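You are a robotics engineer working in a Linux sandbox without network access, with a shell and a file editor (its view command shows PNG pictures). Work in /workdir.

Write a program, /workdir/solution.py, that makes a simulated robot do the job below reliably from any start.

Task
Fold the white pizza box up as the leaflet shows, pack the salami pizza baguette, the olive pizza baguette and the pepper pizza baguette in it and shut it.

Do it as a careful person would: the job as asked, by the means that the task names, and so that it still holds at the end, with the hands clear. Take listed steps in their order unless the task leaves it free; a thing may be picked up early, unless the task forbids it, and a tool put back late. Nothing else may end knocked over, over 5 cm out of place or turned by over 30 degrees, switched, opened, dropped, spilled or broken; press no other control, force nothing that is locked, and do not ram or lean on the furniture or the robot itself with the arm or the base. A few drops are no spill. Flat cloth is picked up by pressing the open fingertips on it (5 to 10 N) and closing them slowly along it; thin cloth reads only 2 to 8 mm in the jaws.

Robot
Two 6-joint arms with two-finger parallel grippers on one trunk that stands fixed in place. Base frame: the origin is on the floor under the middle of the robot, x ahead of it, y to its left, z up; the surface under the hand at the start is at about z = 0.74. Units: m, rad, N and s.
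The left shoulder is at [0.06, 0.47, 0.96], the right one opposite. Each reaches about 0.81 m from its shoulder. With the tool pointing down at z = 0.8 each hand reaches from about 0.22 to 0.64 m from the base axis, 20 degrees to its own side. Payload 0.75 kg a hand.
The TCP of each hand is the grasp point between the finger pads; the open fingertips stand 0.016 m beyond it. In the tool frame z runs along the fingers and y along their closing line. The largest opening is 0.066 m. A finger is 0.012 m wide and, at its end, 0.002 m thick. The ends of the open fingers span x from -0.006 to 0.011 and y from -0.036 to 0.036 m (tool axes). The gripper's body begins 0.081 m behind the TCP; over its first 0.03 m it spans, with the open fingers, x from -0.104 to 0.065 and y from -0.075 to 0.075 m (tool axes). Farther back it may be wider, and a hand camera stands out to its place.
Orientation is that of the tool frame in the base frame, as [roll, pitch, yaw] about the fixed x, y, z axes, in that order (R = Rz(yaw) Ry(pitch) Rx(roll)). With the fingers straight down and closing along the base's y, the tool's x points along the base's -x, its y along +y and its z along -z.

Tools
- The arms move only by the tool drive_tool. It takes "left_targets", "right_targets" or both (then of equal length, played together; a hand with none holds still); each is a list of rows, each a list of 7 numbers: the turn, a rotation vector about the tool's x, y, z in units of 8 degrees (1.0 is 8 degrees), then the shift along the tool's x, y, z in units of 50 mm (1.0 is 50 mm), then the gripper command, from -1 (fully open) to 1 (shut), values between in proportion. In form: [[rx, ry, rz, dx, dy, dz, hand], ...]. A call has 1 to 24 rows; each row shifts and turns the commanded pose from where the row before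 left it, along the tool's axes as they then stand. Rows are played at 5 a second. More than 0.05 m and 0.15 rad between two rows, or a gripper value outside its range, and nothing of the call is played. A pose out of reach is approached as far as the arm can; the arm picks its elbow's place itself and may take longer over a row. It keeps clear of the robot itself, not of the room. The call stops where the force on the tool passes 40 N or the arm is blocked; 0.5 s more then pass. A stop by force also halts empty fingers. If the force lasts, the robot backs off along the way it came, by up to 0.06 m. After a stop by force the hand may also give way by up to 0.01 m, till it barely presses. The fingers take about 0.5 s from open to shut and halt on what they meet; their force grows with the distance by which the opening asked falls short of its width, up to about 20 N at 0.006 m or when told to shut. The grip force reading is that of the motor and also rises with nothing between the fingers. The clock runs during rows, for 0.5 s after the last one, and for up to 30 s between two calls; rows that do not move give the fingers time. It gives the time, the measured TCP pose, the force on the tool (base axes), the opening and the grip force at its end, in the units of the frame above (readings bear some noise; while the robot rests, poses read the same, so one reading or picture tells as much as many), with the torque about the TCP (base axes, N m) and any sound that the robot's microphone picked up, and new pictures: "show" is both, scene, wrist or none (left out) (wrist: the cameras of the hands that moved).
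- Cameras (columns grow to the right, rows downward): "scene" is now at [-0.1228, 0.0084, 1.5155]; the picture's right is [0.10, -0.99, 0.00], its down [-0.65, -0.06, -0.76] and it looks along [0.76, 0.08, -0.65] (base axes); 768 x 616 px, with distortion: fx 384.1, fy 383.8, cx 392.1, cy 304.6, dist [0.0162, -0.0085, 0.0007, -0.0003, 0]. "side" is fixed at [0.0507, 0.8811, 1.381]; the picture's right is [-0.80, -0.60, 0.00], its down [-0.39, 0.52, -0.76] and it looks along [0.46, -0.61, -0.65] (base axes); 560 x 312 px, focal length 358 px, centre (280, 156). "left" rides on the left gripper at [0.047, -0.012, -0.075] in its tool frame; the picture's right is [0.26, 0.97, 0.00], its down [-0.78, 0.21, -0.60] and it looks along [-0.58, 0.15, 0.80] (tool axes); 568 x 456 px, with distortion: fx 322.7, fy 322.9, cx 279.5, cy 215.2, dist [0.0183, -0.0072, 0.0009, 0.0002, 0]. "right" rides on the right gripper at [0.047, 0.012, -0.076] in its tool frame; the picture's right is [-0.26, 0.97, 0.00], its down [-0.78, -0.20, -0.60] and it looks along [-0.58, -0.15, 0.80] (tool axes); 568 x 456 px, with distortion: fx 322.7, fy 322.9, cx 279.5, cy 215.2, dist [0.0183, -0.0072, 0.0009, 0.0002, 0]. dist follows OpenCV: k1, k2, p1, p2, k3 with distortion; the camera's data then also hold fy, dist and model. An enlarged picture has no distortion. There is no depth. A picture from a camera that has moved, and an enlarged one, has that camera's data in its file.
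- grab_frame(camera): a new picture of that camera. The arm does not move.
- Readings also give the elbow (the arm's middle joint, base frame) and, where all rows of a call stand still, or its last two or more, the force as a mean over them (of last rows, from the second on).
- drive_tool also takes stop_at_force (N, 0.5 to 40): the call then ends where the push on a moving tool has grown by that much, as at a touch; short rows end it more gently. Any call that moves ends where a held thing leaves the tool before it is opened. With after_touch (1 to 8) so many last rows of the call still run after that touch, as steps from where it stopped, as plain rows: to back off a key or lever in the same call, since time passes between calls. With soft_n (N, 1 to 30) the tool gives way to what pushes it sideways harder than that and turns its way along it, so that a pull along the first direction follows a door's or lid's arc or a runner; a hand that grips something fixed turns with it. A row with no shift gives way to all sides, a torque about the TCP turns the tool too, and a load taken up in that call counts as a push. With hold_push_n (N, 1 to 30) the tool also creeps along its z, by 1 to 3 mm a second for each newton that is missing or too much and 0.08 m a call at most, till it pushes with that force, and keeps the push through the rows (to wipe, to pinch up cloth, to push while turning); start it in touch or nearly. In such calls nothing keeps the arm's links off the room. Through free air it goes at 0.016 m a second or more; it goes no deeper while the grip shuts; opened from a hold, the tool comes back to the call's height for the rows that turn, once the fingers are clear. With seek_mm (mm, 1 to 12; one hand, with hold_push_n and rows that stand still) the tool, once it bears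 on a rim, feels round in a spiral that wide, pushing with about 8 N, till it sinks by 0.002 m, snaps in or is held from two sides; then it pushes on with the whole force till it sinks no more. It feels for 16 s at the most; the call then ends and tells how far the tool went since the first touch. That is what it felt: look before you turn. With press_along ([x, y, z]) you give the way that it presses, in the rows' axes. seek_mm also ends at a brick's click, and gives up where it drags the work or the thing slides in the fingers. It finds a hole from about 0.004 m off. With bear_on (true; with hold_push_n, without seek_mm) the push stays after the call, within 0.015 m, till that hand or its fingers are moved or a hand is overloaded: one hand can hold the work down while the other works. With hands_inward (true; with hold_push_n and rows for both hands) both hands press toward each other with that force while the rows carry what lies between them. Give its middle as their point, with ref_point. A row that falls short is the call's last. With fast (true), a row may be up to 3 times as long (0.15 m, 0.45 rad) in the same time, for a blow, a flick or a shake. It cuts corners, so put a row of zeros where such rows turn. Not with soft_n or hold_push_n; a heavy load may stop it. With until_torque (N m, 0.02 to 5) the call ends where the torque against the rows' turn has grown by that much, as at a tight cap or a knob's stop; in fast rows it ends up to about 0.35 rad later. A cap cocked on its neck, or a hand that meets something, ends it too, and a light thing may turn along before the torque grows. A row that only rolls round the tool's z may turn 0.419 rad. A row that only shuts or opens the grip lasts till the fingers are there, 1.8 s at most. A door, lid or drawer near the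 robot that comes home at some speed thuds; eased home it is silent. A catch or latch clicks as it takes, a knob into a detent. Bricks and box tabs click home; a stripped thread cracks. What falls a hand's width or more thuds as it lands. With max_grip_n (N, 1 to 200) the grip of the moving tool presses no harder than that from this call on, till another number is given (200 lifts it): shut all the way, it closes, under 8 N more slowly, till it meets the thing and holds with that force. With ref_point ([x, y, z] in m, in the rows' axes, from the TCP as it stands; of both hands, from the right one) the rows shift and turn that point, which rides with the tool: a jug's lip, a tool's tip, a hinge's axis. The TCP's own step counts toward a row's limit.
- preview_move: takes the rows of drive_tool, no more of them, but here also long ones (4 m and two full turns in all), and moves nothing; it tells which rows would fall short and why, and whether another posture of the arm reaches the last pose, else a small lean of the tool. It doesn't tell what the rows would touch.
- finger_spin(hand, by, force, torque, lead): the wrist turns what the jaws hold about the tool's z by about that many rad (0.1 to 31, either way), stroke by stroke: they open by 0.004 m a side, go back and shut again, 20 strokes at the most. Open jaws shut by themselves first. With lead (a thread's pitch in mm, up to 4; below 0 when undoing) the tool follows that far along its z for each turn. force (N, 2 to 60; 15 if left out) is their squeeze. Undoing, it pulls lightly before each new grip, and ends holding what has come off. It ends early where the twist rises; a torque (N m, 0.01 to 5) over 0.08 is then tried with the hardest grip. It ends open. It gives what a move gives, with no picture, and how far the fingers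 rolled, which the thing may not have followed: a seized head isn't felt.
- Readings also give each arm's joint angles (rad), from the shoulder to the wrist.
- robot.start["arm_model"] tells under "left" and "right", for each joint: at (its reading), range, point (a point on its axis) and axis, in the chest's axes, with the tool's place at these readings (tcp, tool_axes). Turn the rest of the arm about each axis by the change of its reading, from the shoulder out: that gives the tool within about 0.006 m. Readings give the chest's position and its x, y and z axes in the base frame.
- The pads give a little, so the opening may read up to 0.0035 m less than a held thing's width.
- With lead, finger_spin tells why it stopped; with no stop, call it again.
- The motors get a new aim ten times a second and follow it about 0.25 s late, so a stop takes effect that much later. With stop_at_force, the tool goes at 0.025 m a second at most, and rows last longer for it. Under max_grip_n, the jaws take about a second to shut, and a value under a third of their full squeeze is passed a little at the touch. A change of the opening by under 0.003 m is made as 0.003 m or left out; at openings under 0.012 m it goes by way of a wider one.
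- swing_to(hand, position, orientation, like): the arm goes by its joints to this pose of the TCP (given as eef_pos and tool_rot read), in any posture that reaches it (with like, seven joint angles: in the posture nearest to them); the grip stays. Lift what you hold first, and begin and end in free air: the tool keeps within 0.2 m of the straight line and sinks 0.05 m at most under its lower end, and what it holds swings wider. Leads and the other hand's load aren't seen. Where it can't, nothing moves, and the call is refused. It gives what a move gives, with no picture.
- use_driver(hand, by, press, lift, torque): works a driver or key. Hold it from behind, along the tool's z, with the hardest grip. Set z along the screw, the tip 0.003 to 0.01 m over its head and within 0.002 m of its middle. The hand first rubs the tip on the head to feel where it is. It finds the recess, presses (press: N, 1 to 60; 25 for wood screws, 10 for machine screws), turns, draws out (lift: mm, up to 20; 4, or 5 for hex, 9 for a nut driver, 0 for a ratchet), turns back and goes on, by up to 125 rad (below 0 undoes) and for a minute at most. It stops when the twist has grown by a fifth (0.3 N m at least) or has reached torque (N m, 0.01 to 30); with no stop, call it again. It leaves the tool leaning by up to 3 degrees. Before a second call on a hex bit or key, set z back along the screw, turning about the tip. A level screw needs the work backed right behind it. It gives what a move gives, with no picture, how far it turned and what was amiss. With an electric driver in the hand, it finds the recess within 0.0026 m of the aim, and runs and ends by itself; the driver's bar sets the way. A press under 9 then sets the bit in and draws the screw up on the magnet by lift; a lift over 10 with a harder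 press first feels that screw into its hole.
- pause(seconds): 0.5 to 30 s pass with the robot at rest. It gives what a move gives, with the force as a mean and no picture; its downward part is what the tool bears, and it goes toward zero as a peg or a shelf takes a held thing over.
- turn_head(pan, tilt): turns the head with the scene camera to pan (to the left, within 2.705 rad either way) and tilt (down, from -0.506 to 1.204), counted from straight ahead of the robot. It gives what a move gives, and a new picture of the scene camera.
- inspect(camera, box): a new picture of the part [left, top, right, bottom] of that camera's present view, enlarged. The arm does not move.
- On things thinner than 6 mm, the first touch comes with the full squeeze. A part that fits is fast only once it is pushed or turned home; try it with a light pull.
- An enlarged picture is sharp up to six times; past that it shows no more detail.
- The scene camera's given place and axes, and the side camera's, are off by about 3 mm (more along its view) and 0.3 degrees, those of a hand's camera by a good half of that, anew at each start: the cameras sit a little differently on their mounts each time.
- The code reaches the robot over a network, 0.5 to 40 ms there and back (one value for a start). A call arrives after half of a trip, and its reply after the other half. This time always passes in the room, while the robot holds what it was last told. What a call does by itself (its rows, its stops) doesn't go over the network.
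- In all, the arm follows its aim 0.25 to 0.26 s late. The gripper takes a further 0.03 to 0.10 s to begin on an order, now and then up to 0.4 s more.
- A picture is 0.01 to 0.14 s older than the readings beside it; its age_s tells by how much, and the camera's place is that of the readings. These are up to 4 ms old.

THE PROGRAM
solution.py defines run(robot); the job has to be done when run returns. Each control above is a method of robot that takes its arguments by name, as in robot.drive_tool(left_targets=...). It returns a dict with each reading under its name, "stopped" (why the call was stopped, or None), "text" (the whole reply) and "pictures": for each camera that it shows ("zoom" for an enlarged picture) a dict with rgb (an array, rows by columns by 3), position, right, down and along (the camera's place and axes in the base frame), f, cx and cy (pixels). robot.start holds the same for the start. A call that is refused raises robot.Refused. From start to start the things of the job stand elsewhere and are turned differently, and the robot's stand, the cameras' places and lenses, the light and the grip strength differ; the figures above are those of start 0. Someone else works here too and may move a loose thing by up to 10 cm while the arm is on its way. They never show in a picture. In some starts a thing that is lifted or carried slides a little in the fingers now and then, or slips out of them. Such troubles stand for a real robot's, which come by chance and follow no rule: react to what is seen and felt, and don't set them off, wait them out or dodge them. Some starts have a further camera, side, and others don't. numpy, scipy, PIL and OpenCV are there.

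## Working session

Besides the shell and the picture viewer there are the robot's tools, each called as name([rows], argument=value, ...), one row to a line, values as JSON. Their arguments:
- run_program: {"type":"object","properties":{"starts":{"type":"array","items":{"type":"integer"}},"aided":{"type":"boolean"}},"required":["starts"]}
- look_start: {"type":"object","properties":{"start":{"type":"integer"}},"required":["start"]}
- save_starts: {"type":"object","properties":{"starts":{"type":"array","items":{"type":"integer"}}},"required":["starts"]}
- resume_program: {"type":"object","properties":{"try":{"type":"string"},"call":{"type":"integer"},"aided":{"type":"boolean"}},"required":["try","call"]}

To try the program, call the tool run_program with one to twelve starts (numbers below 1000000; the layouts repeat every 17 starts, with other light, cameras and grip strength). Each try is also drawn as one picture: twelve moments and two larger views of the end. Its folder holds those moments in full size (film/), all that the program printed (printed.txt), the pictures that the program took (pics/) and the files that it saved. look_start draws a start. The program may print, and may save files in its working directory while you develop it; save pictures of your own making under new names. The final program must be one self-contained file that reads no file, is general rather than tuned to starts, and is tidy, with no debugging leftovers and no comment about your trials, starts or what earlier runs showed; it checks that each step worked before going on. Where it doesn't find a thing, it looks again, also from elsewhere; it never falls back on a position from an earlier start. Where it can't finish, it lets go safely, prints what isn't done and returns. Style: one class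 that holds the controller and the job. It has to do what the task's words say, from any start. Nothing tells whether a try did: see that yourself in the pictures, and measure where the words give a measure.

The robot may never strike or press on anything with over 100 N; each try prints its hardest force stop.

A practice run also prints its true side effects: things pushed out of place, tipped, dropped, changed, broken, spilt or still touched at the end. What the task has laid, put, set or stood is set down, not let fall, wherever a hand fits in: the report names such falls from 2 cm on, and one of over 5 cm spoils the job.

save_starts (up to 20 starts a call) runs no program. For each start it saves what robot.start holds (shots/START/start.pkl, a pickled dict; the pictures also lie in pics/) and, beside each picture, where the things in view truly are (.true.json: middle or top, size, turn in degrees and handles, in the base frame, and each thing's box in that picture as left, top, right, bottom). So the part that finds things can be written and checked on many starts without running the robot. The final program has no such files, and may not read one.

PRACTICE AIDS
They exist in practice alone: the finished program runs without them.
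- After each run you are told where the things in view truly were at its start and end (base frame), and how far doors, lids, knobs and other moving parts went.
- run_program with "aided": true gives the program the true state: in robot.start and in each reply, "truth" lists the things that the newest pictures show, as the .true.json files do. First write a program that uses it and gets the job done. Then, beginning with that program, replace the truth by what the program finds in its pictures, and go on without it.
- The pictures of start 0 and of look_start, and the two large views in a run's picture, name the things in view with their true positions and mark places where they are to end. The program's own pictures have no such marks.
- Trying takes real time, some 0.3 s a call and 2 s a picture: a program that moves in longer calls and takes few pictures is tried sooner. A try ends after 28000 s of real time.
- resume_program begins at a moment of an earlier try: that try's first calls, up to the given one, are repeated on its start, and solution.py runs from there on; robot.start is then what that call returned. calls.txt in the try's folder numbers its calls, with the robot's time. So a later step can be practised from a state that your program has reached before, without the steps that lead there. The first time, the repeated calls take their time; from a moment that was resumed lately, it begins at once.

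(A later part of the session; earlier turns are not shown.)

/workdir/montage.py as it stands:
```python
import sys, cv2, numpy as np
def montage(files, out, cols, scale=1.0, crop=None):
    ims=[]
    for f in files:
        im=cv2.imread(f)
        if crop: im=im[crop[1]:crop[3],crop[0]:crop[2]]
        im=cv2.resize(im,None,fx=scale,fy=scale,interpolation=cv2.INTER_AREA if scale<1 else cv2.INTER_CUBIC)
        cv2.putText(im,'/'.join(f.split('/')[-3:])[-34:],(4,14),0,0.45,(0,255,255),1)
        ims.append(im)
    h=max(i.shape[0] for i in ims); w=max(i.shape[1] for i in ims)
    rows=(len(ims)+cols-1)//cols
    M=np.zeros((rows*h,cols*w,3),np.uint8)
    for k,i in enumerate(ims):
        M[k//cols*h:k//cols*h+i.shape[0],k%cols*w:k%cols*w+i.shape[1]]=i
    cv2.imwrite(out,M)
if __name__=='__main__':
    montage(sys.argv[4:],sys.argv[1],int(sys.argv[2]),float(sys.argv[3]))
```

```bash
cd /workdir; ls; wc -l *.py
```

```text
__pycache__
boxm.py
cal1.py
core.py
dev.py
dry.py
exp_near.py
geo0.py
id1.py
id2.py
id3.py
id4.py
id5.py
id6.py
id7.py
kin.py
last.sh
lay.py
m1.png
m2.png
montage.py
ortho.py
pics
runs
shots
solution.py
start0
   65 boxm.py
   57 cal1.py
  180 core.py
  110 dev.py
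   44 dry.py
   33 exp_near.py
   29 geo0.py
   25 id1.py
   12 id2.py
   18 id3.py
   17 id4.py
   16 id5.py
    5 id6.py
   21 id7.py
   34 kin.py
    4 lay.py
   17 montage.py
   16 ortho.py
   48 solution.py
  751 total
```

```bash
cd /workdir; cat core.py; cat solution.py; cat dry.py; cat last.sh
```

```text
import numpy as np, cv2, kin
from scipy.spatial.transform import Rotation as Rot
from boxm import *
np.set_printoptions(precision=1,suppress=True,linewidth=170)
DOWN=np.diag([-1.,1,-1])
def Rz(a): return Rot.from_euler('z',a,degrees=True).as_matrix()
def Ry(a): return Rot.from_euler('y',a,degrees=True).as_matrix()
def Rx(a): return Rot.from_euler('x',a,degrees=True).as_matrix()
def sind(a): return np.sin(np.radians(a))
def cosd(a): return np.cos(np.radians(a))
def V(*a): return np.array(a,float)
def grip(w): return float(np.clip(1-2*w/0.066,-1,1))
def rotvec(R): return Rot.from_matrix(R).as_rotvec()
def rotmat(w): return Rot.from_rotvec(w).as_matrix()
LO=V(-3.0,-1.75,0.2,-3.0,0.05,-3.0);HI=V(3.0,1.21,3.0,3.0,2.17,3.0)
def lagmodel(q,way):
    d=kin.L1*np.sin(q[1]+kin.A1)+kin.L2*np.sin(q[1]+q[2])-0.42
    return np.radians(V(0,-0.42-3.6*d,0.15+1.9*d,0,-0.15-1.3*d,0)+way*V(0.15,0.95+2.1*d,0.45,0.25,0.3,0.2))
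SHORT={'left side':'LS','right side':'RS','left front ear':'LF','right front ear':'RF','left back ear':'LB','right back ear':'RB','front wall':'FW','wall top':'WT','inner wall':'IW','back wall':'BW','lid':'LID','left lid wing':'LW','right lid wing':'RW','lid flap':'FL'}
TIP=V(0.002,0,0.016)
def finger(sg,w,back=0.,out=0.): return V(0.002,sg*(w/2+out),0.016-back)
class Abort(Exception): pass
class Arm:
    def __init__(a,job,h):
        a.job=job;a.h=h;a.way=np.zeros(6);a.bias=(np.zeros(3),np.eye(3));a.extra=np.zeros(6);a.lost=False
        a.w=a.width;a.sync()
    def read(a,k): return a.job.now[a.h+'_'+k]
    @property
    def width(a): return a.read('grip_width')
    @property
    def joints(a): return np.delete(a.read('joint angles'),2)
    def reading(a): return np.array(a.read('eef_pos')),Rot.from_euler('xyz',a.read('tool_rot')).as_matrix()
    def sync(a): a.sent=a.reading();a.aim=a.reading();a.q=a.solve(*a.aim,check=False);a.ext=a.q.copy();a.way=np.zeros(6);a.extra=np.zeros(6);a.lead=np.zeros(6);a.lost=False
    def solve(a,p,R,check=True):
        q=kin.ik(a.h,p,R)
        if check and (q is None or (q<LO).any() or (q>HI).any()): raise Abort('out of reach %s %s %s'%(a.h,p*1000,q if q is None else np.degrees(q)))
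        return q
    # box frame <-> read frame
    def toread(a,P,Q,pt):
        j=a.job;R=j.B@Q;return j.c+j.B@np.array(P)-R@pt-a.bias[0],a.bias[1].T@R
    def frombox(a,pose,pt=TIP):
        j=a.job;R=a.bias[1]@pose[1];return j.B.T@(pose[0]+a.bias[0]+R@pt-j.c),j.B.T@R
    def at(a,pt=TIP): return a.frombox(a.reading(),pt)
    def aimed(a,pt=TIP): return a.frombox(a.aim,pt)
    def line(a,keys,pt=TIP,step=0.025,astep=5.5):
        """keys: (P,Q,w) in the box frame -> read poses"""
        (p,R),w0=a.aimed(pt),a.w;out=[]
        for P,Q,w in keys:
            P=p if P is None else np.array(P,float);Q=R if Q is None else Q;w=w0 if w is None else w
            v=rotvec(R.T@Q);n=int(max(1,np.ceil(np.linalg.norm(P-p)/step),np.ceil(np.degrees(np.linalg.norm(v))/astep)))
            out+=[(*a.toread(p+(P-p)*k/n,R@rotmat(v*k/n),pt),w0+(w-w0)*k/n) for k in range(1,n+1)]
            p,R,w0=P,Q,w
        return out
    def rows(a,poses,lead=True):
        out=[]
        for p,R,w in poses:
            q=a.solve(p,R);d=q-a.ext
            if lead is True:
                flip=(d*a.way<=0)&(np.abs(d)>np.radians(0.06));a.way=np.where(flip,np.sign(d),a.way);a.ext=np.where(d*a.way>0,q,a.ext)
                a.lead=lagmodel(q,a.way)+a.extra
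            else: a.ext=q
            a.q=q;a.aim=(p,R);a.w=w
            P,Q=kin.fk(a.h,q+a.lead)
            p0,R0=a.sent;v=rotvec(R0.T@Q);n=int(max(1,np.ceil(np.linalg.norm(P-p0)/0.049),np.ceil(np.linalg.norm(v)/0.148)))
            for k in range(n): out.append([float(x) for x in (*(v/n/np.radians(8)),*((R0@rotmat(v*k/n)).T@(P-p0)/n/0.05),grip(w))])
            a.sent=(P,Q)
        return out
    def play(a,poses,lead=True,**kw):
        for p,R,w in poses: a.solve(p,R)
        rows=a.rows(poses,lead);j=a.job
        for i in range(0,len(rows),24):
            k=dict(kw)
            if i+24<len(rows): k.pop('show',None)
            j.take(j.r.drive_tool(**{a.h+'_targets':rows[i:i+24]},**k))
            if j.now['stopped']: a.sync();return False
            if 'out of reach' in j.now['text']: raise Abort('short')
        return True
    def path(a,keys,pt=TIP,step=0.025,astep=5.5,**kw): return a.play(a.line(keys,pt,step,astep),**kw)
    def go(a,P=None,Q=None,w=None,**kw): return a.path([(P,Q,w)],**kw)
    def shift(a,d,w=None,**kw): return a.go(a.aimed()[0]+d,None,w,**kw)
    def err(a):
        p,R=a.reading();return a.job.B.T@(p+R@TIP-a.aim[0]-a.aim[1]@TIP)
    def free(a,P=None,Q=None,w=None,pt=TIP,via=(),tol=0.0015,atol=0.6,tries=3,**kw):
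        if a.lost: a.resync()
        poses=a.line(list(via)+[(P,Q,w)],pt)
        if len(poses)>1:
            (p,R,_),(p1,R1,w1)=poses[-2:];v=rotvec(R.T@R1)
            poses[-1:]=[(p+(p1-p)*k,R@rotmat(v*k),w1) for k in (.6,.88,1)]
        if len(poses)>6: a.extra*=0
        a.play(poses,**kw);es=[]
        for k in range(tries+1):
            ang=np.degrees(np.linalg.norm(rotvec(a.reading()[1].T@a.aim[1])));es.append(np.r_[a.err()*1000,ang])
            if k==tries or np.linalg.norm(a.err())<tol and ang<atol: break
            e=a.q-a.solve(*a.reading(),check=False);e=np.where(np.abs(e)>np.radians(0.07),e,0)
            back=e*a.way<0
            a.extra=np.clip(a.extra+np.where(back,-0.3*np.sign(e)*np.abs(lagmodel(a.q,1)-lagmodel(a.q,0)),0.9*e),-0.025,0.025)
            a.way=np.where(e!=0,np.sign(e),a.way);a.ext=a.q.copy();a.play(a.still(1))
        if a.job.verbose: a.job.log('   free',*es)
    def resync(a):
        j=a.job;p,R=a.reading()
        j.take(j.r.swing_to(hand=a.h,position=[float(x) for x in p],orientation=[float(x) for x in a.read('tool_rot')],like=a.read('joint angles')));a.sync()
    def press(a,pt,depth=0.006,z0=None):
        """lower until the aim lies `depth` under where the tool rests"""
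        for k in range(5):
            e=a.err()[2]
            if k and abs(e-depth)<0.0012: break
            a.shift(V(0,0,-(depth-e)) if k or z0 is None else V(0,0,z0-depth-a.aimed(pt)[0][2]),step=0.004)
    def push(a,poses,force,way=(0,0,-1),**kw):
        u=a.sent[1].T@a.job.B@np.array(way,float)
        a.lost=True
        return a.play(poses,lead='keep',hold_push_n=force,press_along=[float(x) for x in u],**kw)
    def carry(a,x,y,yaw,lift=0.002):
        j=a.job;p,R=a.aim;c=j.c.copy();y0=np.degrees(np.arctan2(j.B[1,0],j.B[0,0]));d=V(x,y,c[2])-c
        n=int(max(2,np.linalg.norm(d)/0.008,abs(yaw-y0)/2))
        a.play([(c+d*k+Rz((yaw-y0)*k)@(p-c),Rz((yaw-y0)*k)@R,a.w) for k in np.linspace(0,1,n+1)[1:]]);j.c=c+d;j.B=Rz(yaw)
    def still(a,n,w=None): return [(*a.aim,a.w if w is None else w)]*n
    def rep(a,tag=''):
        j=a.job;w=a.width
        j.log(tag,'| t %.0f'%j.now['time_s'],'y-',a.at(finger(-1,w))[0]*1000,'y+',a.at(finger(1,w))[0]*1000,'w %.1f'%(w*1000),'gf',a.read('gripper_force'),'e',a.err()*1000,'F',j.B.T@a.read('contact_force'),'|',j.state())
    def calib(a,keep=None):
        import cal1;j=a.job
        pic=j.grab(a.h);m=np.ones(len(cal1.PTS),bool) if keep is None else keep(cal1.PTS)
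        (c1,R1),nin,n,e,sd=cal1.fit(pic,cal1.PTS[m]@j.B.T+j.c,cal1.NRM[m]@j.B.T)
        c0,R0=cam_pose(pic);D=R1@R0.T;p=a.reading()[0];b=c1+D@(p-c0)-p;a.bias=(b*V(1,1,0),D)
        j.log('calib',nin,n,sd[:3]*1000,j.B.T@b*1000,j.B.T@np.degrees(rotvec(D)))
class Core:
    verbose=False
    def __init__(s,robot):
        s.r=robot;s.now=robot.start;s.T={};s.f=open('log.txt','w');s.cam={};s.rec=[];s.take(robot.start)
        s.L=Arm(s,'left');s.R=Arm(s,'right');s.c=V(0,0,.74);s.B=np.eye(3)
    def log(s,*a): print(*a,file=s.f,flush=True)
    def take(s,r):
        if 'left_eef_pos' in r: s.now=r
        for t in r.get('truth') or []: s.T[t['name']]=t
        s.seen=[t['name'] for t in r.get('truth') or []]
        for k,p in (r.get('pictures') or {}).items(): s.cam[k]=p
        if hasattr(s,'R') and 'left_eef_pos' in r: s.rec.append((r['time_s'],[(kin.ik(a.h,*a.sent),a.joints,np.r_[a.read('contact_force'),a.read('torque')],a.way.copy(),a.reading()) for a in (s.L,s.R)]))
        extra=[l for l in r['text'].split('\n') if l and not l.startswith(('left_','right_','time_s','chest','head pan','left joints','right joints','stops so'))]
        if extra and 'left_eef_pos' in r and r is not s.r.start: s.log('   text:',' / '.join(extra)[:260])
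        return r
    def box(s): s.c,s.B=true_box({k:v for k,v in s.T.items() if k in s.seen or k=='white pizza box'})
    def ang(s,n): return s.T['white pizza box '+n]['now']
    def state(s):
        b=s.T['white pizza box'];d=s.B.T@(np.array(b['centre'])-s.c)*1000
        a=' '.join('%s %.0f'%(v,s.ang(k)) for k,v in SHORT.items() if 'white pizza box '+k in s.seen and abs(s.ang(k))>0.5)
        return 'box %.0f %.0f %.0f y%.0f t%.0f %s'%(*d,b['yaw'],b['tilt'],a)
    def zoom(s,P=(0,0,0.03),half=80,cam='scene'):
        u,v=project(s.cam[cam],s.c+s.B@np.array(P));H,W=(616,768) if cam=='scene' else (456,568)
        u=np.clip(u,half,W-half);v=np.clip(v,half*.8,H-half*.8)
        return s.take(s.r.inspect(camera=cam,box=[int(u-half),int(v-half*.8),int(u+half),int(v+half*.8)]))['pictures']['zoom']
    def head(s,pan,tilt): s.take(s.r.turn_head(pan=pan,tilt=tilt))
    def grab(s,cam): return s.take(s.r.grab_frame(camera=cam))['pictures'][cam]
    def pause(s,t): s.take(s.r.pause(seconds=t))
def main(cls,robot):
    j=cls(robot)
    try: j.run()
    except Abort as e: j.log('ABORT',e);print('ABORT',e)
    import pickle;pickle.dump(j.rec,open('rec.pkl','wb'))
def lean(job,h,P,tilt,spin=0):
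    """tool pointing away from the shoulder, in the box frame"""
    d=job.c+job.B@np.array(P)-kin.SH[h]
    return job.B.T@Rz(np.degrees(np.arctan2(d[1],d[0])))@Ry(-tilt)@DOWN@Rz(spin)
def staged(cls,robot,stages,stop=None):
    """dev only: run the stages, saving the state after each so that resume_program can go on from there"""
    import pickle,glob,traceback
    j=cls(robot);key=lambda r:'state_%.1f_%.4f_%.4f.pkl'%(r['time_s'],r['left_eef_pos'][0],r['right_eef_pos'][1]);done=[]
    if robot.start['time_s']>0.5:
        best=None
        for f in glob.glob('/workdir/runs/*/state_*.pkl'):
            t,a,b=map(float,f.split('state_')[1][:-4].split('_'));e=abs(t-robot.start['time_s'])/3+abs(a-robot.start['left_eef_pos'][0])*300+abs(b-robot.start['right_eef_pos'][1])*300
            if best is None or e<best[0]: best=(e,f)
        j.log('resume',best);d,l,r,done=pickle.load(open(best[1],'rb'));T=j.T;j.__dict__.update(d);j.T.update(T);j.L.__dict__.update(l);j.R.__dict__.update(r)
    try:
        for n in stages:
            if n in done: continue
            getattr(j,n)();done.append(n)
            d={k:v for k,v in j.__dict__.items() if k not in('r','now','f','rec','L','R','seen','cam')};d['cam']={k:{a:b for a,b in v.items() if a!='rgb'} for k,v in j.cam.items()}
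            pickle.dump((d,*[{k:v for k,v in a.__dict__.items() if k!='job'} for a in (j.L,j.R)],done),open(key(j.now),'wb'));j.log('== %s done at %.1f'%(n,j.now['time_s']))
    except Abort as e: j.log('ABORT',e);print('ABORT',e)
    except Exception: j.log(traceback.format_exc());print('ERR')
import sys; sys.path.insert(0,'/workdir')
from core import *
Q0=Rz(-90)@DOWN;Q1=Rz(90)@DOWN
H=0.0495
class J(Core):
    def drag(s,dx):
        a=s.L;Q=Q0
        a.free((-0.02,0.1,0.009),Q,0.0,via=[((-0.02,0.1,0.05),Q,0)]);a.push(a.still(5),6);a.push(a.line([(a.aimed()[0]+s.B.T@V(dx,0,0),None,None)],step=0.006),6);a.rep('drag');a.shift(V(0,0,0.04));s.box()
    def edge(s,sg,Y,th): return V(sg*(0.1065+H*cosd(th)),Y,0.0015+H*sind(th))
    def lift(s,a,sg,Y,phi,top):
        Q=Ry(sg*phi)@Q0;w=0.060;A=V(sg*0.101,Y,0.003)
        a.free(A+V(0,0,0.03),Q,w,pt=finger(-sg,w),via=[(A+V(0,0,0.08),Q,w)],tol=0.002)
        a.go(A,Q,w,pt=finger(-sg,w),step=0.006)
        a.push(a.still(4),6)
        a.push([(*a.toread(A,Q,finger(-sg,max(w,0.052))),w) for w in (0.056,0.052,0.048,0.044,0.044,0.044)],6,max_grip_n=8);a.rep('squeezed')
        pt=finger(-sg,a.width)
        a.push(a.line([(a.aimed(pt)[0],Ry(sg*(phi-top))@Q0,None)],pt,astep=4),6);a.rep('rolled')
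        a.play(a.line([(a.aimed(pt)[0]+V(0,0,0.01),Ry(sg*(phi-top+15))@Q0,0.066),(a.aimed(pt)[0]+V(0,0,0.06),Q0,0.066)],pt),max_grip_n=200);a.rep('let go');s.box()
    def scoop(s,a,sg,Y,phi,d,th0):
        Q=Ry(sg*phi)@Q0;w=0.05;pB=finger(sg,w,d);E=s.edge(sg,Y,th0);n=V(sg*cosd(phi),0,-sind(phi))
        a.free(E+n*0.008-Q[:,2]*0.03,Q,w,pt=pB,tol=0.002)
        a.go(E+n*0.008,Q,w,pt=pB,step=0.008);a.rep('beside')
        poses=[]
        for w in list(np.arange(0.044,0.021,-0.006))+list(np.arange(0.022,0.002,-0.003))+[0,0,0]:
            th=max(th0,90-phi-np.degrees(np.arctan2(max(w-0.003,0),d)))
            poses.append((*a.toread(s.edge(sg,Y,th)+n*max(0,w-0.026)/3,Q,finger(sg,max(w,0.003),d)),w if w>0.012 else 0))
        a.play(poses);a.rep('pinched')
    def bend(s,a,sg,Y,th,d,w=None,pitch=0):
        Q=Ry(sg*(90-th))
        a.go((sg*0.1065,Y,0.004),Q@Rx(pitch)@Q0,w,pt=TIP+(Rx(pitch)@Q0).T@V(0,0,d-H),astep=4)
    def begin(s):
        s.R.free((0.3,-0.25,0.3),DOWN)
        s.head(0.45,0.9);s.box();a=s.L
        s.drag(-0.036)
        a.free((-0.08,0,0.06),Q0,0.062);a.calib()
    def near(s):
        a=s.L;sg=-1;Y=0.075;d=0.022
        s.lift(a,sg,Y,20,62)
        s.scoop(a,sg,Y,20,d,s.ang('left side'));s.box()
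    def bias(s):
        a=s.L;sg=-1;Y=0.075;d=0.022;pt=TIP+V(0,0,H-d)
        s.bend(a,sg,Y,140,d);a.rep('bent')
        for rho,th in ((6,143),(12,142),(16,138),(20,132),(24,126)):
            a.go((0.1065-0.213*cosd(rho),Y,0.003+0.213*sind(rho)),Ry(rho-90+th)@Q0,pt=pt,astep=4,step=0.01);a.rep('rho %d'%rho);s.log(np.degrees(a.joints),s.ang('right side'))
        s.zoom((0,0.05,0.03),130)
        s.pause(20);a.rep('held')
        s.bend(a,sg,Y,82,d);a.play(a.still(2,0.03));a.shift(V(0,0,0.06));a.rep('let go');s.box();s.log(s.ang('right side'))
def run(robot): staged(J,robot,['begin','near','bias'])
"""dry run of solution.py on a perfect robot (truth frozen): python3 dry.py [state pickle | start number]"""
import sys,pickle,os,numpy as np,kin,importlib,glob
from scipy.spatial.transform import Rotation as Rot
class Fake:
    class Refused(Exception): pass
    def __init__(s,arg):
        if arg.isdigit():
            s.start=pickle.load(open('/workdir/shots/%s/start.pkl'%arg,'rb'));import json
            s.start['truth']=[t for f in glob.glob('/workdir/shots/%s/pics/*.true.json'%arg) for t in (lambda j:j if isinstance(j,list) else j['things'])(json.load(open(f)))]
            s.p={h:(np.array(s.start[h+'_eef_pos']),Rot.from_euler('xyz',s.start[h+'_tool_rot']).as_matrix()) for h in('left','right')};s.w={'left':.066,'right':.066};s.t=0;s.truth=s.start['truth']
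        else:
            d,l,r,done=pickle.load(open(arg,'rb'));t,a,b=map(float,arg.split('state_')[1][:-4].split('_'))
            s.p={'left':l['sent'],'right':r['sent']};s.w={'left':l['w'],'right':r['w']};s.t=t;s.truth=list(d['T'].values());s.start=s.reply();s.start['left_eef_pos'][0]=a;s.start['right_eef_pos'][1]=b
    def reply(s):
        r={'time_s':s.t,'text':'','stopped':None,'truth':s.truth,'pictures':{}}
        for h,(p,R) in s.p.items():
            q=kin.ik(h,p,R);q=np.zeros(6) if q is None else q
            r.update({h+'_eef_pos':list(p),h+'_tool_rot':list(Rot.from_matrix(R).as_euler('xyz')),h+'_grip_width':max(s.w[h],0.002),h+'_gripper_force':20,h+'_contact_force':[0,0,0],h+'_torque':[0,0,0],h+'_joint angles':list(np.insert(q,2,0))})
        return r
    def drive_tool(s,left_targets=None,right_targets=None,**k):
        for h,rows in(('left',left_targets),('right',right_targets)):
            for r in rows or []:
                p,R=s.p[h];s.p[h]=(p+R@np.array(r[3:6])*.05,R@Rot.from_rotvec(np.radians(8)*np.array(r[:3])).as_matrix());s.w[h]=(1-r[6])*.033
        s.t+=.5+.2*len(left_targets or right_targets);return s.reply()
    def __getattr__(s,n): return lambda **k:s.reply()
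import core
core.lagmodel=lambda q,way:np.zeros(6);core.Arm.calib=lambda *a,**k:None;core.Core.zoom=lambda *a,**k:None;core.Core.grab=lambda *a,**k:None
lo,hi={},{}
_solve=core.Arm.solve
def solve(a,p,R,check=True):
    q=_solve(a,p,R,check)
    if check: lo[a.h]=np.minimum(lo.get(a.h,q),q);hi[a.h]=np.maximum(hi.get(a.h,q),q)
    return q
core.Arm.solve=solve
arg=sys.argv[1]
if not arg.isdigit() and not arg.endswith('.pkl'):
    run,t=arg.split(':');arg=glob.glob('/workdir/runs/%s*/state_%s*.pkl'%(run,t))[0]
os.makedirs('/tmp/dry',exist_ok=True);os.chdir('/tmp/dry')
import solution
solution.run(Fake(arg))
L=open('log.txt').read()
if 'Traceback' in L: print(L[L.index('Traceback'):])
print([l.split()[1] for l in L.split('\n') if l.startswith('==')])
for h in lo: print(h,np.degrees(lo[h]).round(),np.degrees(hi[h]).round())
#!/bin/bash
# usage: last.sh [cols] [scale] [first pic] [count]
R=$(ls -d runs/*/ | sort -t/ -k2 -n | tail -1); echo $R
python3 - $R <<'PY'
import sys,re
R=sys.argv[1];calls=[(float(l.split()[1]),l.split()[0]) for l in open(R+'calls.txt') if l[0].isdigit()]
for l in open(R+'log.txt'):
    m=re.match(r'== .* at ([\d.]+)',l)
    if m: l=l.rstrip()+' call '+str([c for t,c in calls if abs(t-float(m[1]))<0.06])+'\n'
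    print(re.sub(r' +',' ',l),end='')
PY
P=$(ls $R/pics/*.png | grep -v /000_ | grep -v scene | tail -n +${3:-1} | head -${4:-12})
[ -n "$P" ] && python3 montage.py m1.png ${1:-4} ${2:-0.6} $P
```

```bash
cd /workdir; cat kin.py boxm.py lay.py cal1.py; ls runs | tail -5; ls runs/038_start2 runs/038_start2/film; nproc; free -g; python3 -c "import mujoco" ; which gcc g++ cc
```

```text
import numpy as np
from scipy.spatial.transform import Rotation as Rot
def rot(axis,a):
    c,s=np.cos(a),np.sin(a)
    return {0:np.array([[1,0,0],[0,c,-s],[0,s,c]]),1:np.array([[c,0,s],[0,1,0],[-s,0,c]]),2:np.array([[c,-s,0],[s,c,0],[0,0,1]])}[axis]
L1,A1,L2,L3=0.30585,0.1958,0.300,0.1997
SH={'left':np.array([0.06,0.47,0.96]),'right':np.array([0.06,-0.47,0.96])}
SG={'left':-1,'right':1}
T0=np.array([[0,0,1],[0,1,0],[-1,0,0.]])  # tool axes in the hand link: z forward, x down
def frames(h,q):
    s=SG[h]; q=[q[0],q[1],q[3],q[4],q[5],q[6]] if len(q)==7 else q
    R0=rot(2,s*q[0]);R1=R0@rot(1,q[1]+A1-np.pi/2);e=SH[h]+R1[:,0]*L1
    R2=R0@rot(1,q[1]+q[2]-np.pi/2);w=e+R2[:,0]*L2
    R3=R2@rot(0,s*q[3]);R4=R3@rot(1,q[4]);R5=R4@rot(0,s*q[5])
    p=w+R5[:,0]*L3
    axes=[np.array([0,0,s*1.]),R0[:,1],R0[:,1],s*R2[:,0],R3[:,1],s*R4[:,0]]
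    pts=[SH[h],SH[h],e,w,w,w]
    return p,R5@T0,np.array(axes),np.array(pts)
def fk(h,q): return frames(h,q)[:2]
def jac(h,q):
    p,R,a,o=frames(h,q); return np.vstack([np.cross(a,p-o).T,a.T])
def ik(h,p,R,flip=False):
    s=SG[h];w=np.array(p)-L3*R[:,2]-SH[h];r=np.hypot(w[0],w[1]);d=np.linalg.norm(w)
    if d>L1+L2: return None
    hd=np.arctan2(w[1],w[0]);el=np.arctan2(w[2],r)
    up=el+np.arccos((L1*L1+d*d-L2*L2)/(2*L1*d));fo=el-np.arccos((L2*L2+d*d-L1*L1)/(2*L2*d))
    q1=np.pi/2-up-A1;q2=-fo+np.pi/2-q1
    M=(rot(2,hd)@rot(1,-fo)).T@R@T0.T
    b=np.arccos(np.clip(M[0,0],-1,1));a=np.arctan2(M[1,0],-M[2,0]);c=np.arctan2(M[0,1],M[0,2])
    if flip: b=-b;a=(a+2*np.pi)%(2*np.pi)-np.pi;c=(c+2*np.pi)%(2*np.pi)-np.pi
    return np.array([s*hd,q1,q2,s*a,b,s*c])
if __name__=='__main__':
    for h,q,p,r in [('left',[0.478, 0.215, 0.0, 1.522, 0.0, 1.417, 0.476],[0.429, 0.2788, 0.9911],[3.135, -0.01, 3.141]),('right',[0.874, 1.148, 0.0, 0.461, 0.517, 1.475, 0.852],[0.3761, 0.0612, 0.8438],[2.751, -0.348, -3.086]),('left',[-0.49, -0.108, 0.0, 1.735, 0.014, 1.518, -0.49],[0.3488, 0.6209, 1.048],[-3.126, 0.004, -3.139])]:
        P,R=fk(h,q);Q=Rot.from_euler('xyz',r).as_matrix();print(P-p,Rot.from_matrix(R@Q.T).as_rotvec(),ik(h,p,Q))
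import numpy as np, cv2
from scipy.spatial.transform import Rotation as Rot
T=0.003
def mirror(half): return half+[(-x,y) for x,y in half[::-1]]
def flipx(p): return [(-x,y) for x,y in p[::-1]]
SIDE=[(.1065,-.1045),(.156,-.1045),(.156,.1045),(.1065,.1045)]
FEAR=[(.110,-.164),(.1445,-.164),(.1545,-.1445),(.1545,-.1033),(.110,-.1033)]
BEAR=[(.110,.1033),(.1545,.1033),(.1545,.140),(.1445,.1595),(.110,.1595)]
WING=[(.1015,.1625),(.110,.164),(.121,.172),(.131,.184),(.1433,.206),(.1433,.3365),(.1015,.352)]
# name: parent, pivot, axis, outline (counter-clockwise seen from the inside face)
PANELS={
 'bottom':(None,None,None,mirror([(.1065,-.1065),(.1065,.1065)])),
 'right side':('bottom',(.1065,0),(0,-1),SIDE),
 'left side':('bottom',(-.1065,0),(0,1),flipx(SIDE)),
 'right front ear':('right side',(0,-.1033),(-1,0),FEAR),
 'left front ear':('left side',(0,-.1033),(-1,0),flipx(FEAR)),
 'right back ear':('right side',(0,.1033),(1,0),BEAR),
 'left back ear':('left side',(0,.1033),(1,0),flipx(BEAR)),
 'front wall':('bottom',(0,-.1065),(-1,0),mirror([(.108,-.1567),(.108,-.1065)])),
 'wall top':('front wall',(0,-.1557),(-1,0),mirror([(.1035,-.1626),(.1035,-.1557)])),
 'inner wall':('wall top',(0,-.1626),(-1,0),mirror([(.043,-.2105),(.045,-.2135),(.077,-.2135),(.079,-.2105),(.101,-.2105),(.1035,-.1626)])),
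 'back wall':('bottom',(0,.1065),(1,0),mirror([(.107,.1065),(.107,.1559)])),
 'lid':('back wall',(0,.1559),(1,0),mirror([(.103,.1559),(.103,.359)])),
 'right lid wing':('lid',(.1015,0),(0,-1),WING),
 'left lid wing':('lid',(-.1015,0),(0,1),flipx(WING)),
 'lid flap':('lid',(0,.3575),(1,0),mirror([(.0965,.3575),(.086,.3995)])),
}
SLOTS=[[(.0415,-.1025),(.078,-.1025),(.078,-.0985),(.0415,-.0985)]];SLOTS.append(flipx(SLOTS[0]))
def panel_frames(ang):
    F={}
    for n,(par,piv,ax,_) in PANELS.items():
        if par is None: F[n]=(np.eye(3),np.array([0,0,T/2]));continue
        R0,t0=F[par];R=Rot.from_rotvec(np.r_[ax,0]*np.radians(ang.get(n,0))).as_matrix();p=np.r_[piv,0]
        F[n]=(R0@R,t0+R0@(p-R@p))
    return F
def flat_outline(step=0.004):
    pts=[];nrm=[]
    polys=[np.array(v[3]) for v in PANELS.values()]
    def inside(p): return any(cv2.pointPolygonTest((q*1e4).astype('f4'),tuple((p*1e4).astype(float)),False)>=0 for q in polys)
    for poly,hole in [(q,0) for q in polys]+[(np.array(s)[::-1],1) for s in SLOTS]:
        for a,b in zip(poly,np.roll(poly,-1,0)):
            L=np.linalg.norm(b-a);t=(b-a)/L;n=np.array([t[1],-t[0]]);k=max(1,int(L/step))
            if L<0.005: continue
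            for s in (np.arange(k)+.5)/k:
                p=a+(b-a)*s
                if hole or not inside(p+n*0.001): pts.append(np.r_[p,T]);nrm.append(np.r_[n,0])
    return np.array(pts),np.array(nrm)
def cam_pose(pic): return np.array(pic['position'],float),np.array([pic['right'],pic['down'],pic['along']],float).T
def project(pic,P,pose=None):
    c,R=pose if pose is not None else cam_pose(pic)
    d=(np.asarray(P)-c)@R;z=np.maximum(d[...,2],1e-3);x,y=d[...,0]/z,d[...,1]/z
    if pic.get('dist') is not None:
        k1,k2,p1,p2,k3=pic['dist'];r=np.minimum(x*x+y*y,2.0);g=1+k1*r+k2*r*r+k3*r**3
        x,y=x*g+2*p1*x*y+p2*(r+2*x*x),y*g+p1*(r+2*y*y)+2*p2*x*y
    return np.stack([pic['cx']+pic['f']*x,pic['cy']+pic.get('fy',pic['f'])*y],-1)
def true_box(T_):
    c=np.array(T_['white pizza box']['centre']);A=[];B=[]
    P={'left side':(-.1065,0),'right side':(.1065,0),'front wall':(0,-.1065),'back wall':(0,.1065)}
    A=[(0,0)];B=[c[:2]]
    for n,p in P.items():
        if 'white pizza box '+n in T_: A.append(p);B.append(T_['white pizza box '+n]['pivot'][:2])
    A=np.array(A);B=np.array(B);a=A-A.mean(0);b=B-B.mean(0)
    yaw=np.arctan2((a[:,0]*b[:,1]-a[:,1]*b[:,0]).sum(),(a*b).sum()) if len(A)>2 else np.radians(T_['white pizza box']['yaw'])
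    R=Rot.from_euler('z',yaw).as_matrix()
    return np.r_[B.mean(0)-R[:2,:2]@A.mean(0),0.74],R
from core import *
# box x,y,yaw; tray x,y
LAY=[(.511,.233,8,.552,-.10),(.499,.318,11,.431,-.033),(.461,.281,-3,.456,-.097),(.459,.186,-13,.515,-.174),(.505,.224,-8,.496,-.108),(.474,.236,-10,.546,-.12),(.462,.227,19,.494,-.113),(.522,.278,-16,.507,-.059),(.473,.233,12,.484,-.128),(.447,.224,11,.454,-.112),(.466,.331,-5,.477,-.018),(.463,.219,-2,.493,-.123),(.452,.034,-3,.518,-.308),(.509,.272,13,.493,-.071),(.447,.131,-8,.521,-.216),(.498,.267,-2,.544,-.071),(.447,.169,-2,.543,-.168)]
Q0=Rz(-90)@DOWN;Q1=Rz(90)@DOWN
import pickle,sys,kin
from boxm import *
from scipy.ndimage import map_coordinates
np.set_printoptions(precision=1,suppress=True,linewidth=170)
PTS,NRM=flat_outline()
def fit(pic,P,N,dbg=None):
    rgb=pic['rgb'].astype('f4');b=cv2.GaussianBlur(rgb[...,2],(0,0),0.7);r=cv2.GaussianBlur(rgb[...,0],(0,0),0.7)
    dark=cv2.morphologyEx((rgb.max(2)<60).astype('u1'),cv2.MORPH_OPEN,np.ones((7,7)));dark=cv2.dilate(dark,np.ones((5,5)))
    c0,R0=cam_pose(pic);H,W=b.shape
    card=(b>0.75*r)&(b>90)
    wood=(b<0.68*r)&(r>70)
    def pose(x): return c0+x[:3],Rot.from_rotvec(x[3:]).as_matrix()@R0
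    best=None
    # coarse rotation search
    sc=cv2.GaussianBlur(card.astype('f4'),(0,0),2);sw=cv2.GaussianBlur(wood.astype('f4'),(0,0),2)
    rng=np.random.default_rng(0)
    def score(x):
        a=project(pic,P-N*0.004,pose(x));o=project(pic,P+N*0.004,pose(x))
        return (map_coordinates(sc,a.T[::-1],order=1)*map_coordinates(sw,o.T[::-1],order=1)).sum()
    cand=[np.r_[0,0,0,rng.normal(0,0.04,3)] for _ in range(400)];cand.sort(key=score,reverse=True)
    res=[]
    for x in cand[:4]:
      for rad in [20,14,10,7,5,4,3,3,3]:
        u=project(pic,P,pose(x));n=project(pic,P+N*1e-4,pose(x))-u;t=project(pic,P+np.cross(N,[0,0,1])*1e-4,pose(x))-u
        t/=np.linalg.norm(t,axis=1)[:,None]+1e-12;m=np.c_[t[:,1],-t[:,0]];m*=np.sign((m*n).sum(1))[:,None]
        s=np.arange(-rad-1,rad+1.01,0.5);S=u[:,None]+m[:,None]*s[None,:,None]
        v=map_coordinates(b,S.transpose(2,0,1)[::-1],order=1);ok=(map_coordinates(dark,S.transpose(2,0,1)[::-1],order=0,cval=1)==0)
        g=(v[:,:-2]-v[:,2:])*ok[:,1:-1]*ok[:,:-2]*ok[:,2:];g=g/(v[:,:-2]+20)
        k=np.clip(g.argmax(1),1,g.shape[1]-2);i=np.arange(len(k));den=g[i,k-1]-2*g[i,k]+g[i,k+1]
        off=s[k+1]+0.25*np.clip((g[i,k-1]-g[i,k+1])/np.minimum(den,-1e-9),-1,1)
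        good=(g[i,k]>0.1)&ok[:,len(s)//2]&((P-c0)@R0[:,2]>0.03)
        tg=u+m*off[:,None]
        for it in range(3):
            f=lambda y:((project(pic,P[good],pose(y))-tg[good])*m[good]).sum(1)
            e=f(x);J=np.array([(f(x+d*1e-5)-e)/1e-5 for d in np.eye(6)]).T
            w=1/(1+(e/max(0.5,rad/5))**2);Pr=np.diag([1/0.01**2]*3+[1/0.06**2]*3)*4
            A=J.T@(J*w[:,None])+Pr;x=x-np.linalg.solve(A,J.T@(w*e)+Pr@x)
      res.append(((np.abs(e)<1).sum(),x,e,A,good,tg))
    nin,x,e,A,good,tg=max(res,key=lambda r:r[0])
    if dbg is not None:
        im=pic['rgb'][...,::-1].copy()
        for p in project(pic,P,pose(x)):
            if np.abs(p).max()<2000: cv2.circle(im,tuple(np.round(p).astype(int)),1,(255,0,0),-1)
        dbg.append(im)
    return pose(x),nin,len(e),np.median(np.abs(e)),np.sqrt(np.diag(np.linalg.inv(A)))
if __name__=='__main__':
    T_,log=pickle.load(open(sys.argv[1],'rb'));c,Rb=true_box(T_);dbg=[];out=[]
    for r in log:
        h='left' if 'left' in r['pictures'] else 'right'
        pic=r['pictures'][h];(c1,R1),nin,n,e,sd=fit(pic,PTS@Rb.T+c,NRM@Rb.T,dbg)
        c0,R0=cam_pose(pic);D=R1@R0.T;p=np.array(r[h+'_eef_pos']);pt=c1+D@(p-c0);Rt=Rot.from_euler('xyz',r[h+'_tool_rot']).as_matrix()
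        q=np.delete(r[h+'_joint angles'],2);w=Rot.from_matrix(D).as_rotvec()
        dq=np.linalg.solve(kin.jac(h,q),np.r_[pt-p,w])
        print(nin,n,'%.2f'%e,'sd',sd[:3]*1000,'dp',(pt-p)*1000,'w',np.degrees(w),'tool dp',Rt.T@(pt-p)*1000,'w',np.degrees(Rt.T@w),'dq',np.degrees(dq))
        out.append((h,q,p,Rt,pt-p,w,sd,r[h+'_contact_force']))
    pickle.dump(out,open(sys.argv[1].replace('.pkl','_fit.pkl'),'wb'))
    cv2.imwrite('m1.png',cv2.resize(np.vstack([np.hstack(dbg[i:i+4]) for i in range(0,16,4)]),None,fx=.7,fy=.7,interpolation=cv2.INTER_AREA))
034_start2
035_start2
036_start2
037_start2
038_start2
runs/038_start2:
calls.txt
film
film.png
log.txt
pics
printed.txt
solution.py
state_83.2_0.3401_-0.2526.pkl

runs/038_start2/film:
00_43s.png
01_43s.png
02_51s.png
03_51s.png
04_51s.png
05_76s.png
06_76s.png
07_82s.png
08_82s.png
09_82s.png
10_83s.png
11_83s.png
2
               total        used        free      shared  buff/cache   available
Mem:               3           0           3           0           0           3
Swap:              0           0           0which: no gcc in (/usr/local/sbin:/usr/local/bin:/usr/sbin:/usr/bin:/sbin:/bin)
which: no g++ in (/usr/local/sbin:/usr/local/bin:/usr/sbin:/usr/bin:/sbin:/bin)
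which: no cc in (/usr/local/sbin:/usr/local/bin:/usr/sbin:/usr/bin:/sbin:/bin)
```

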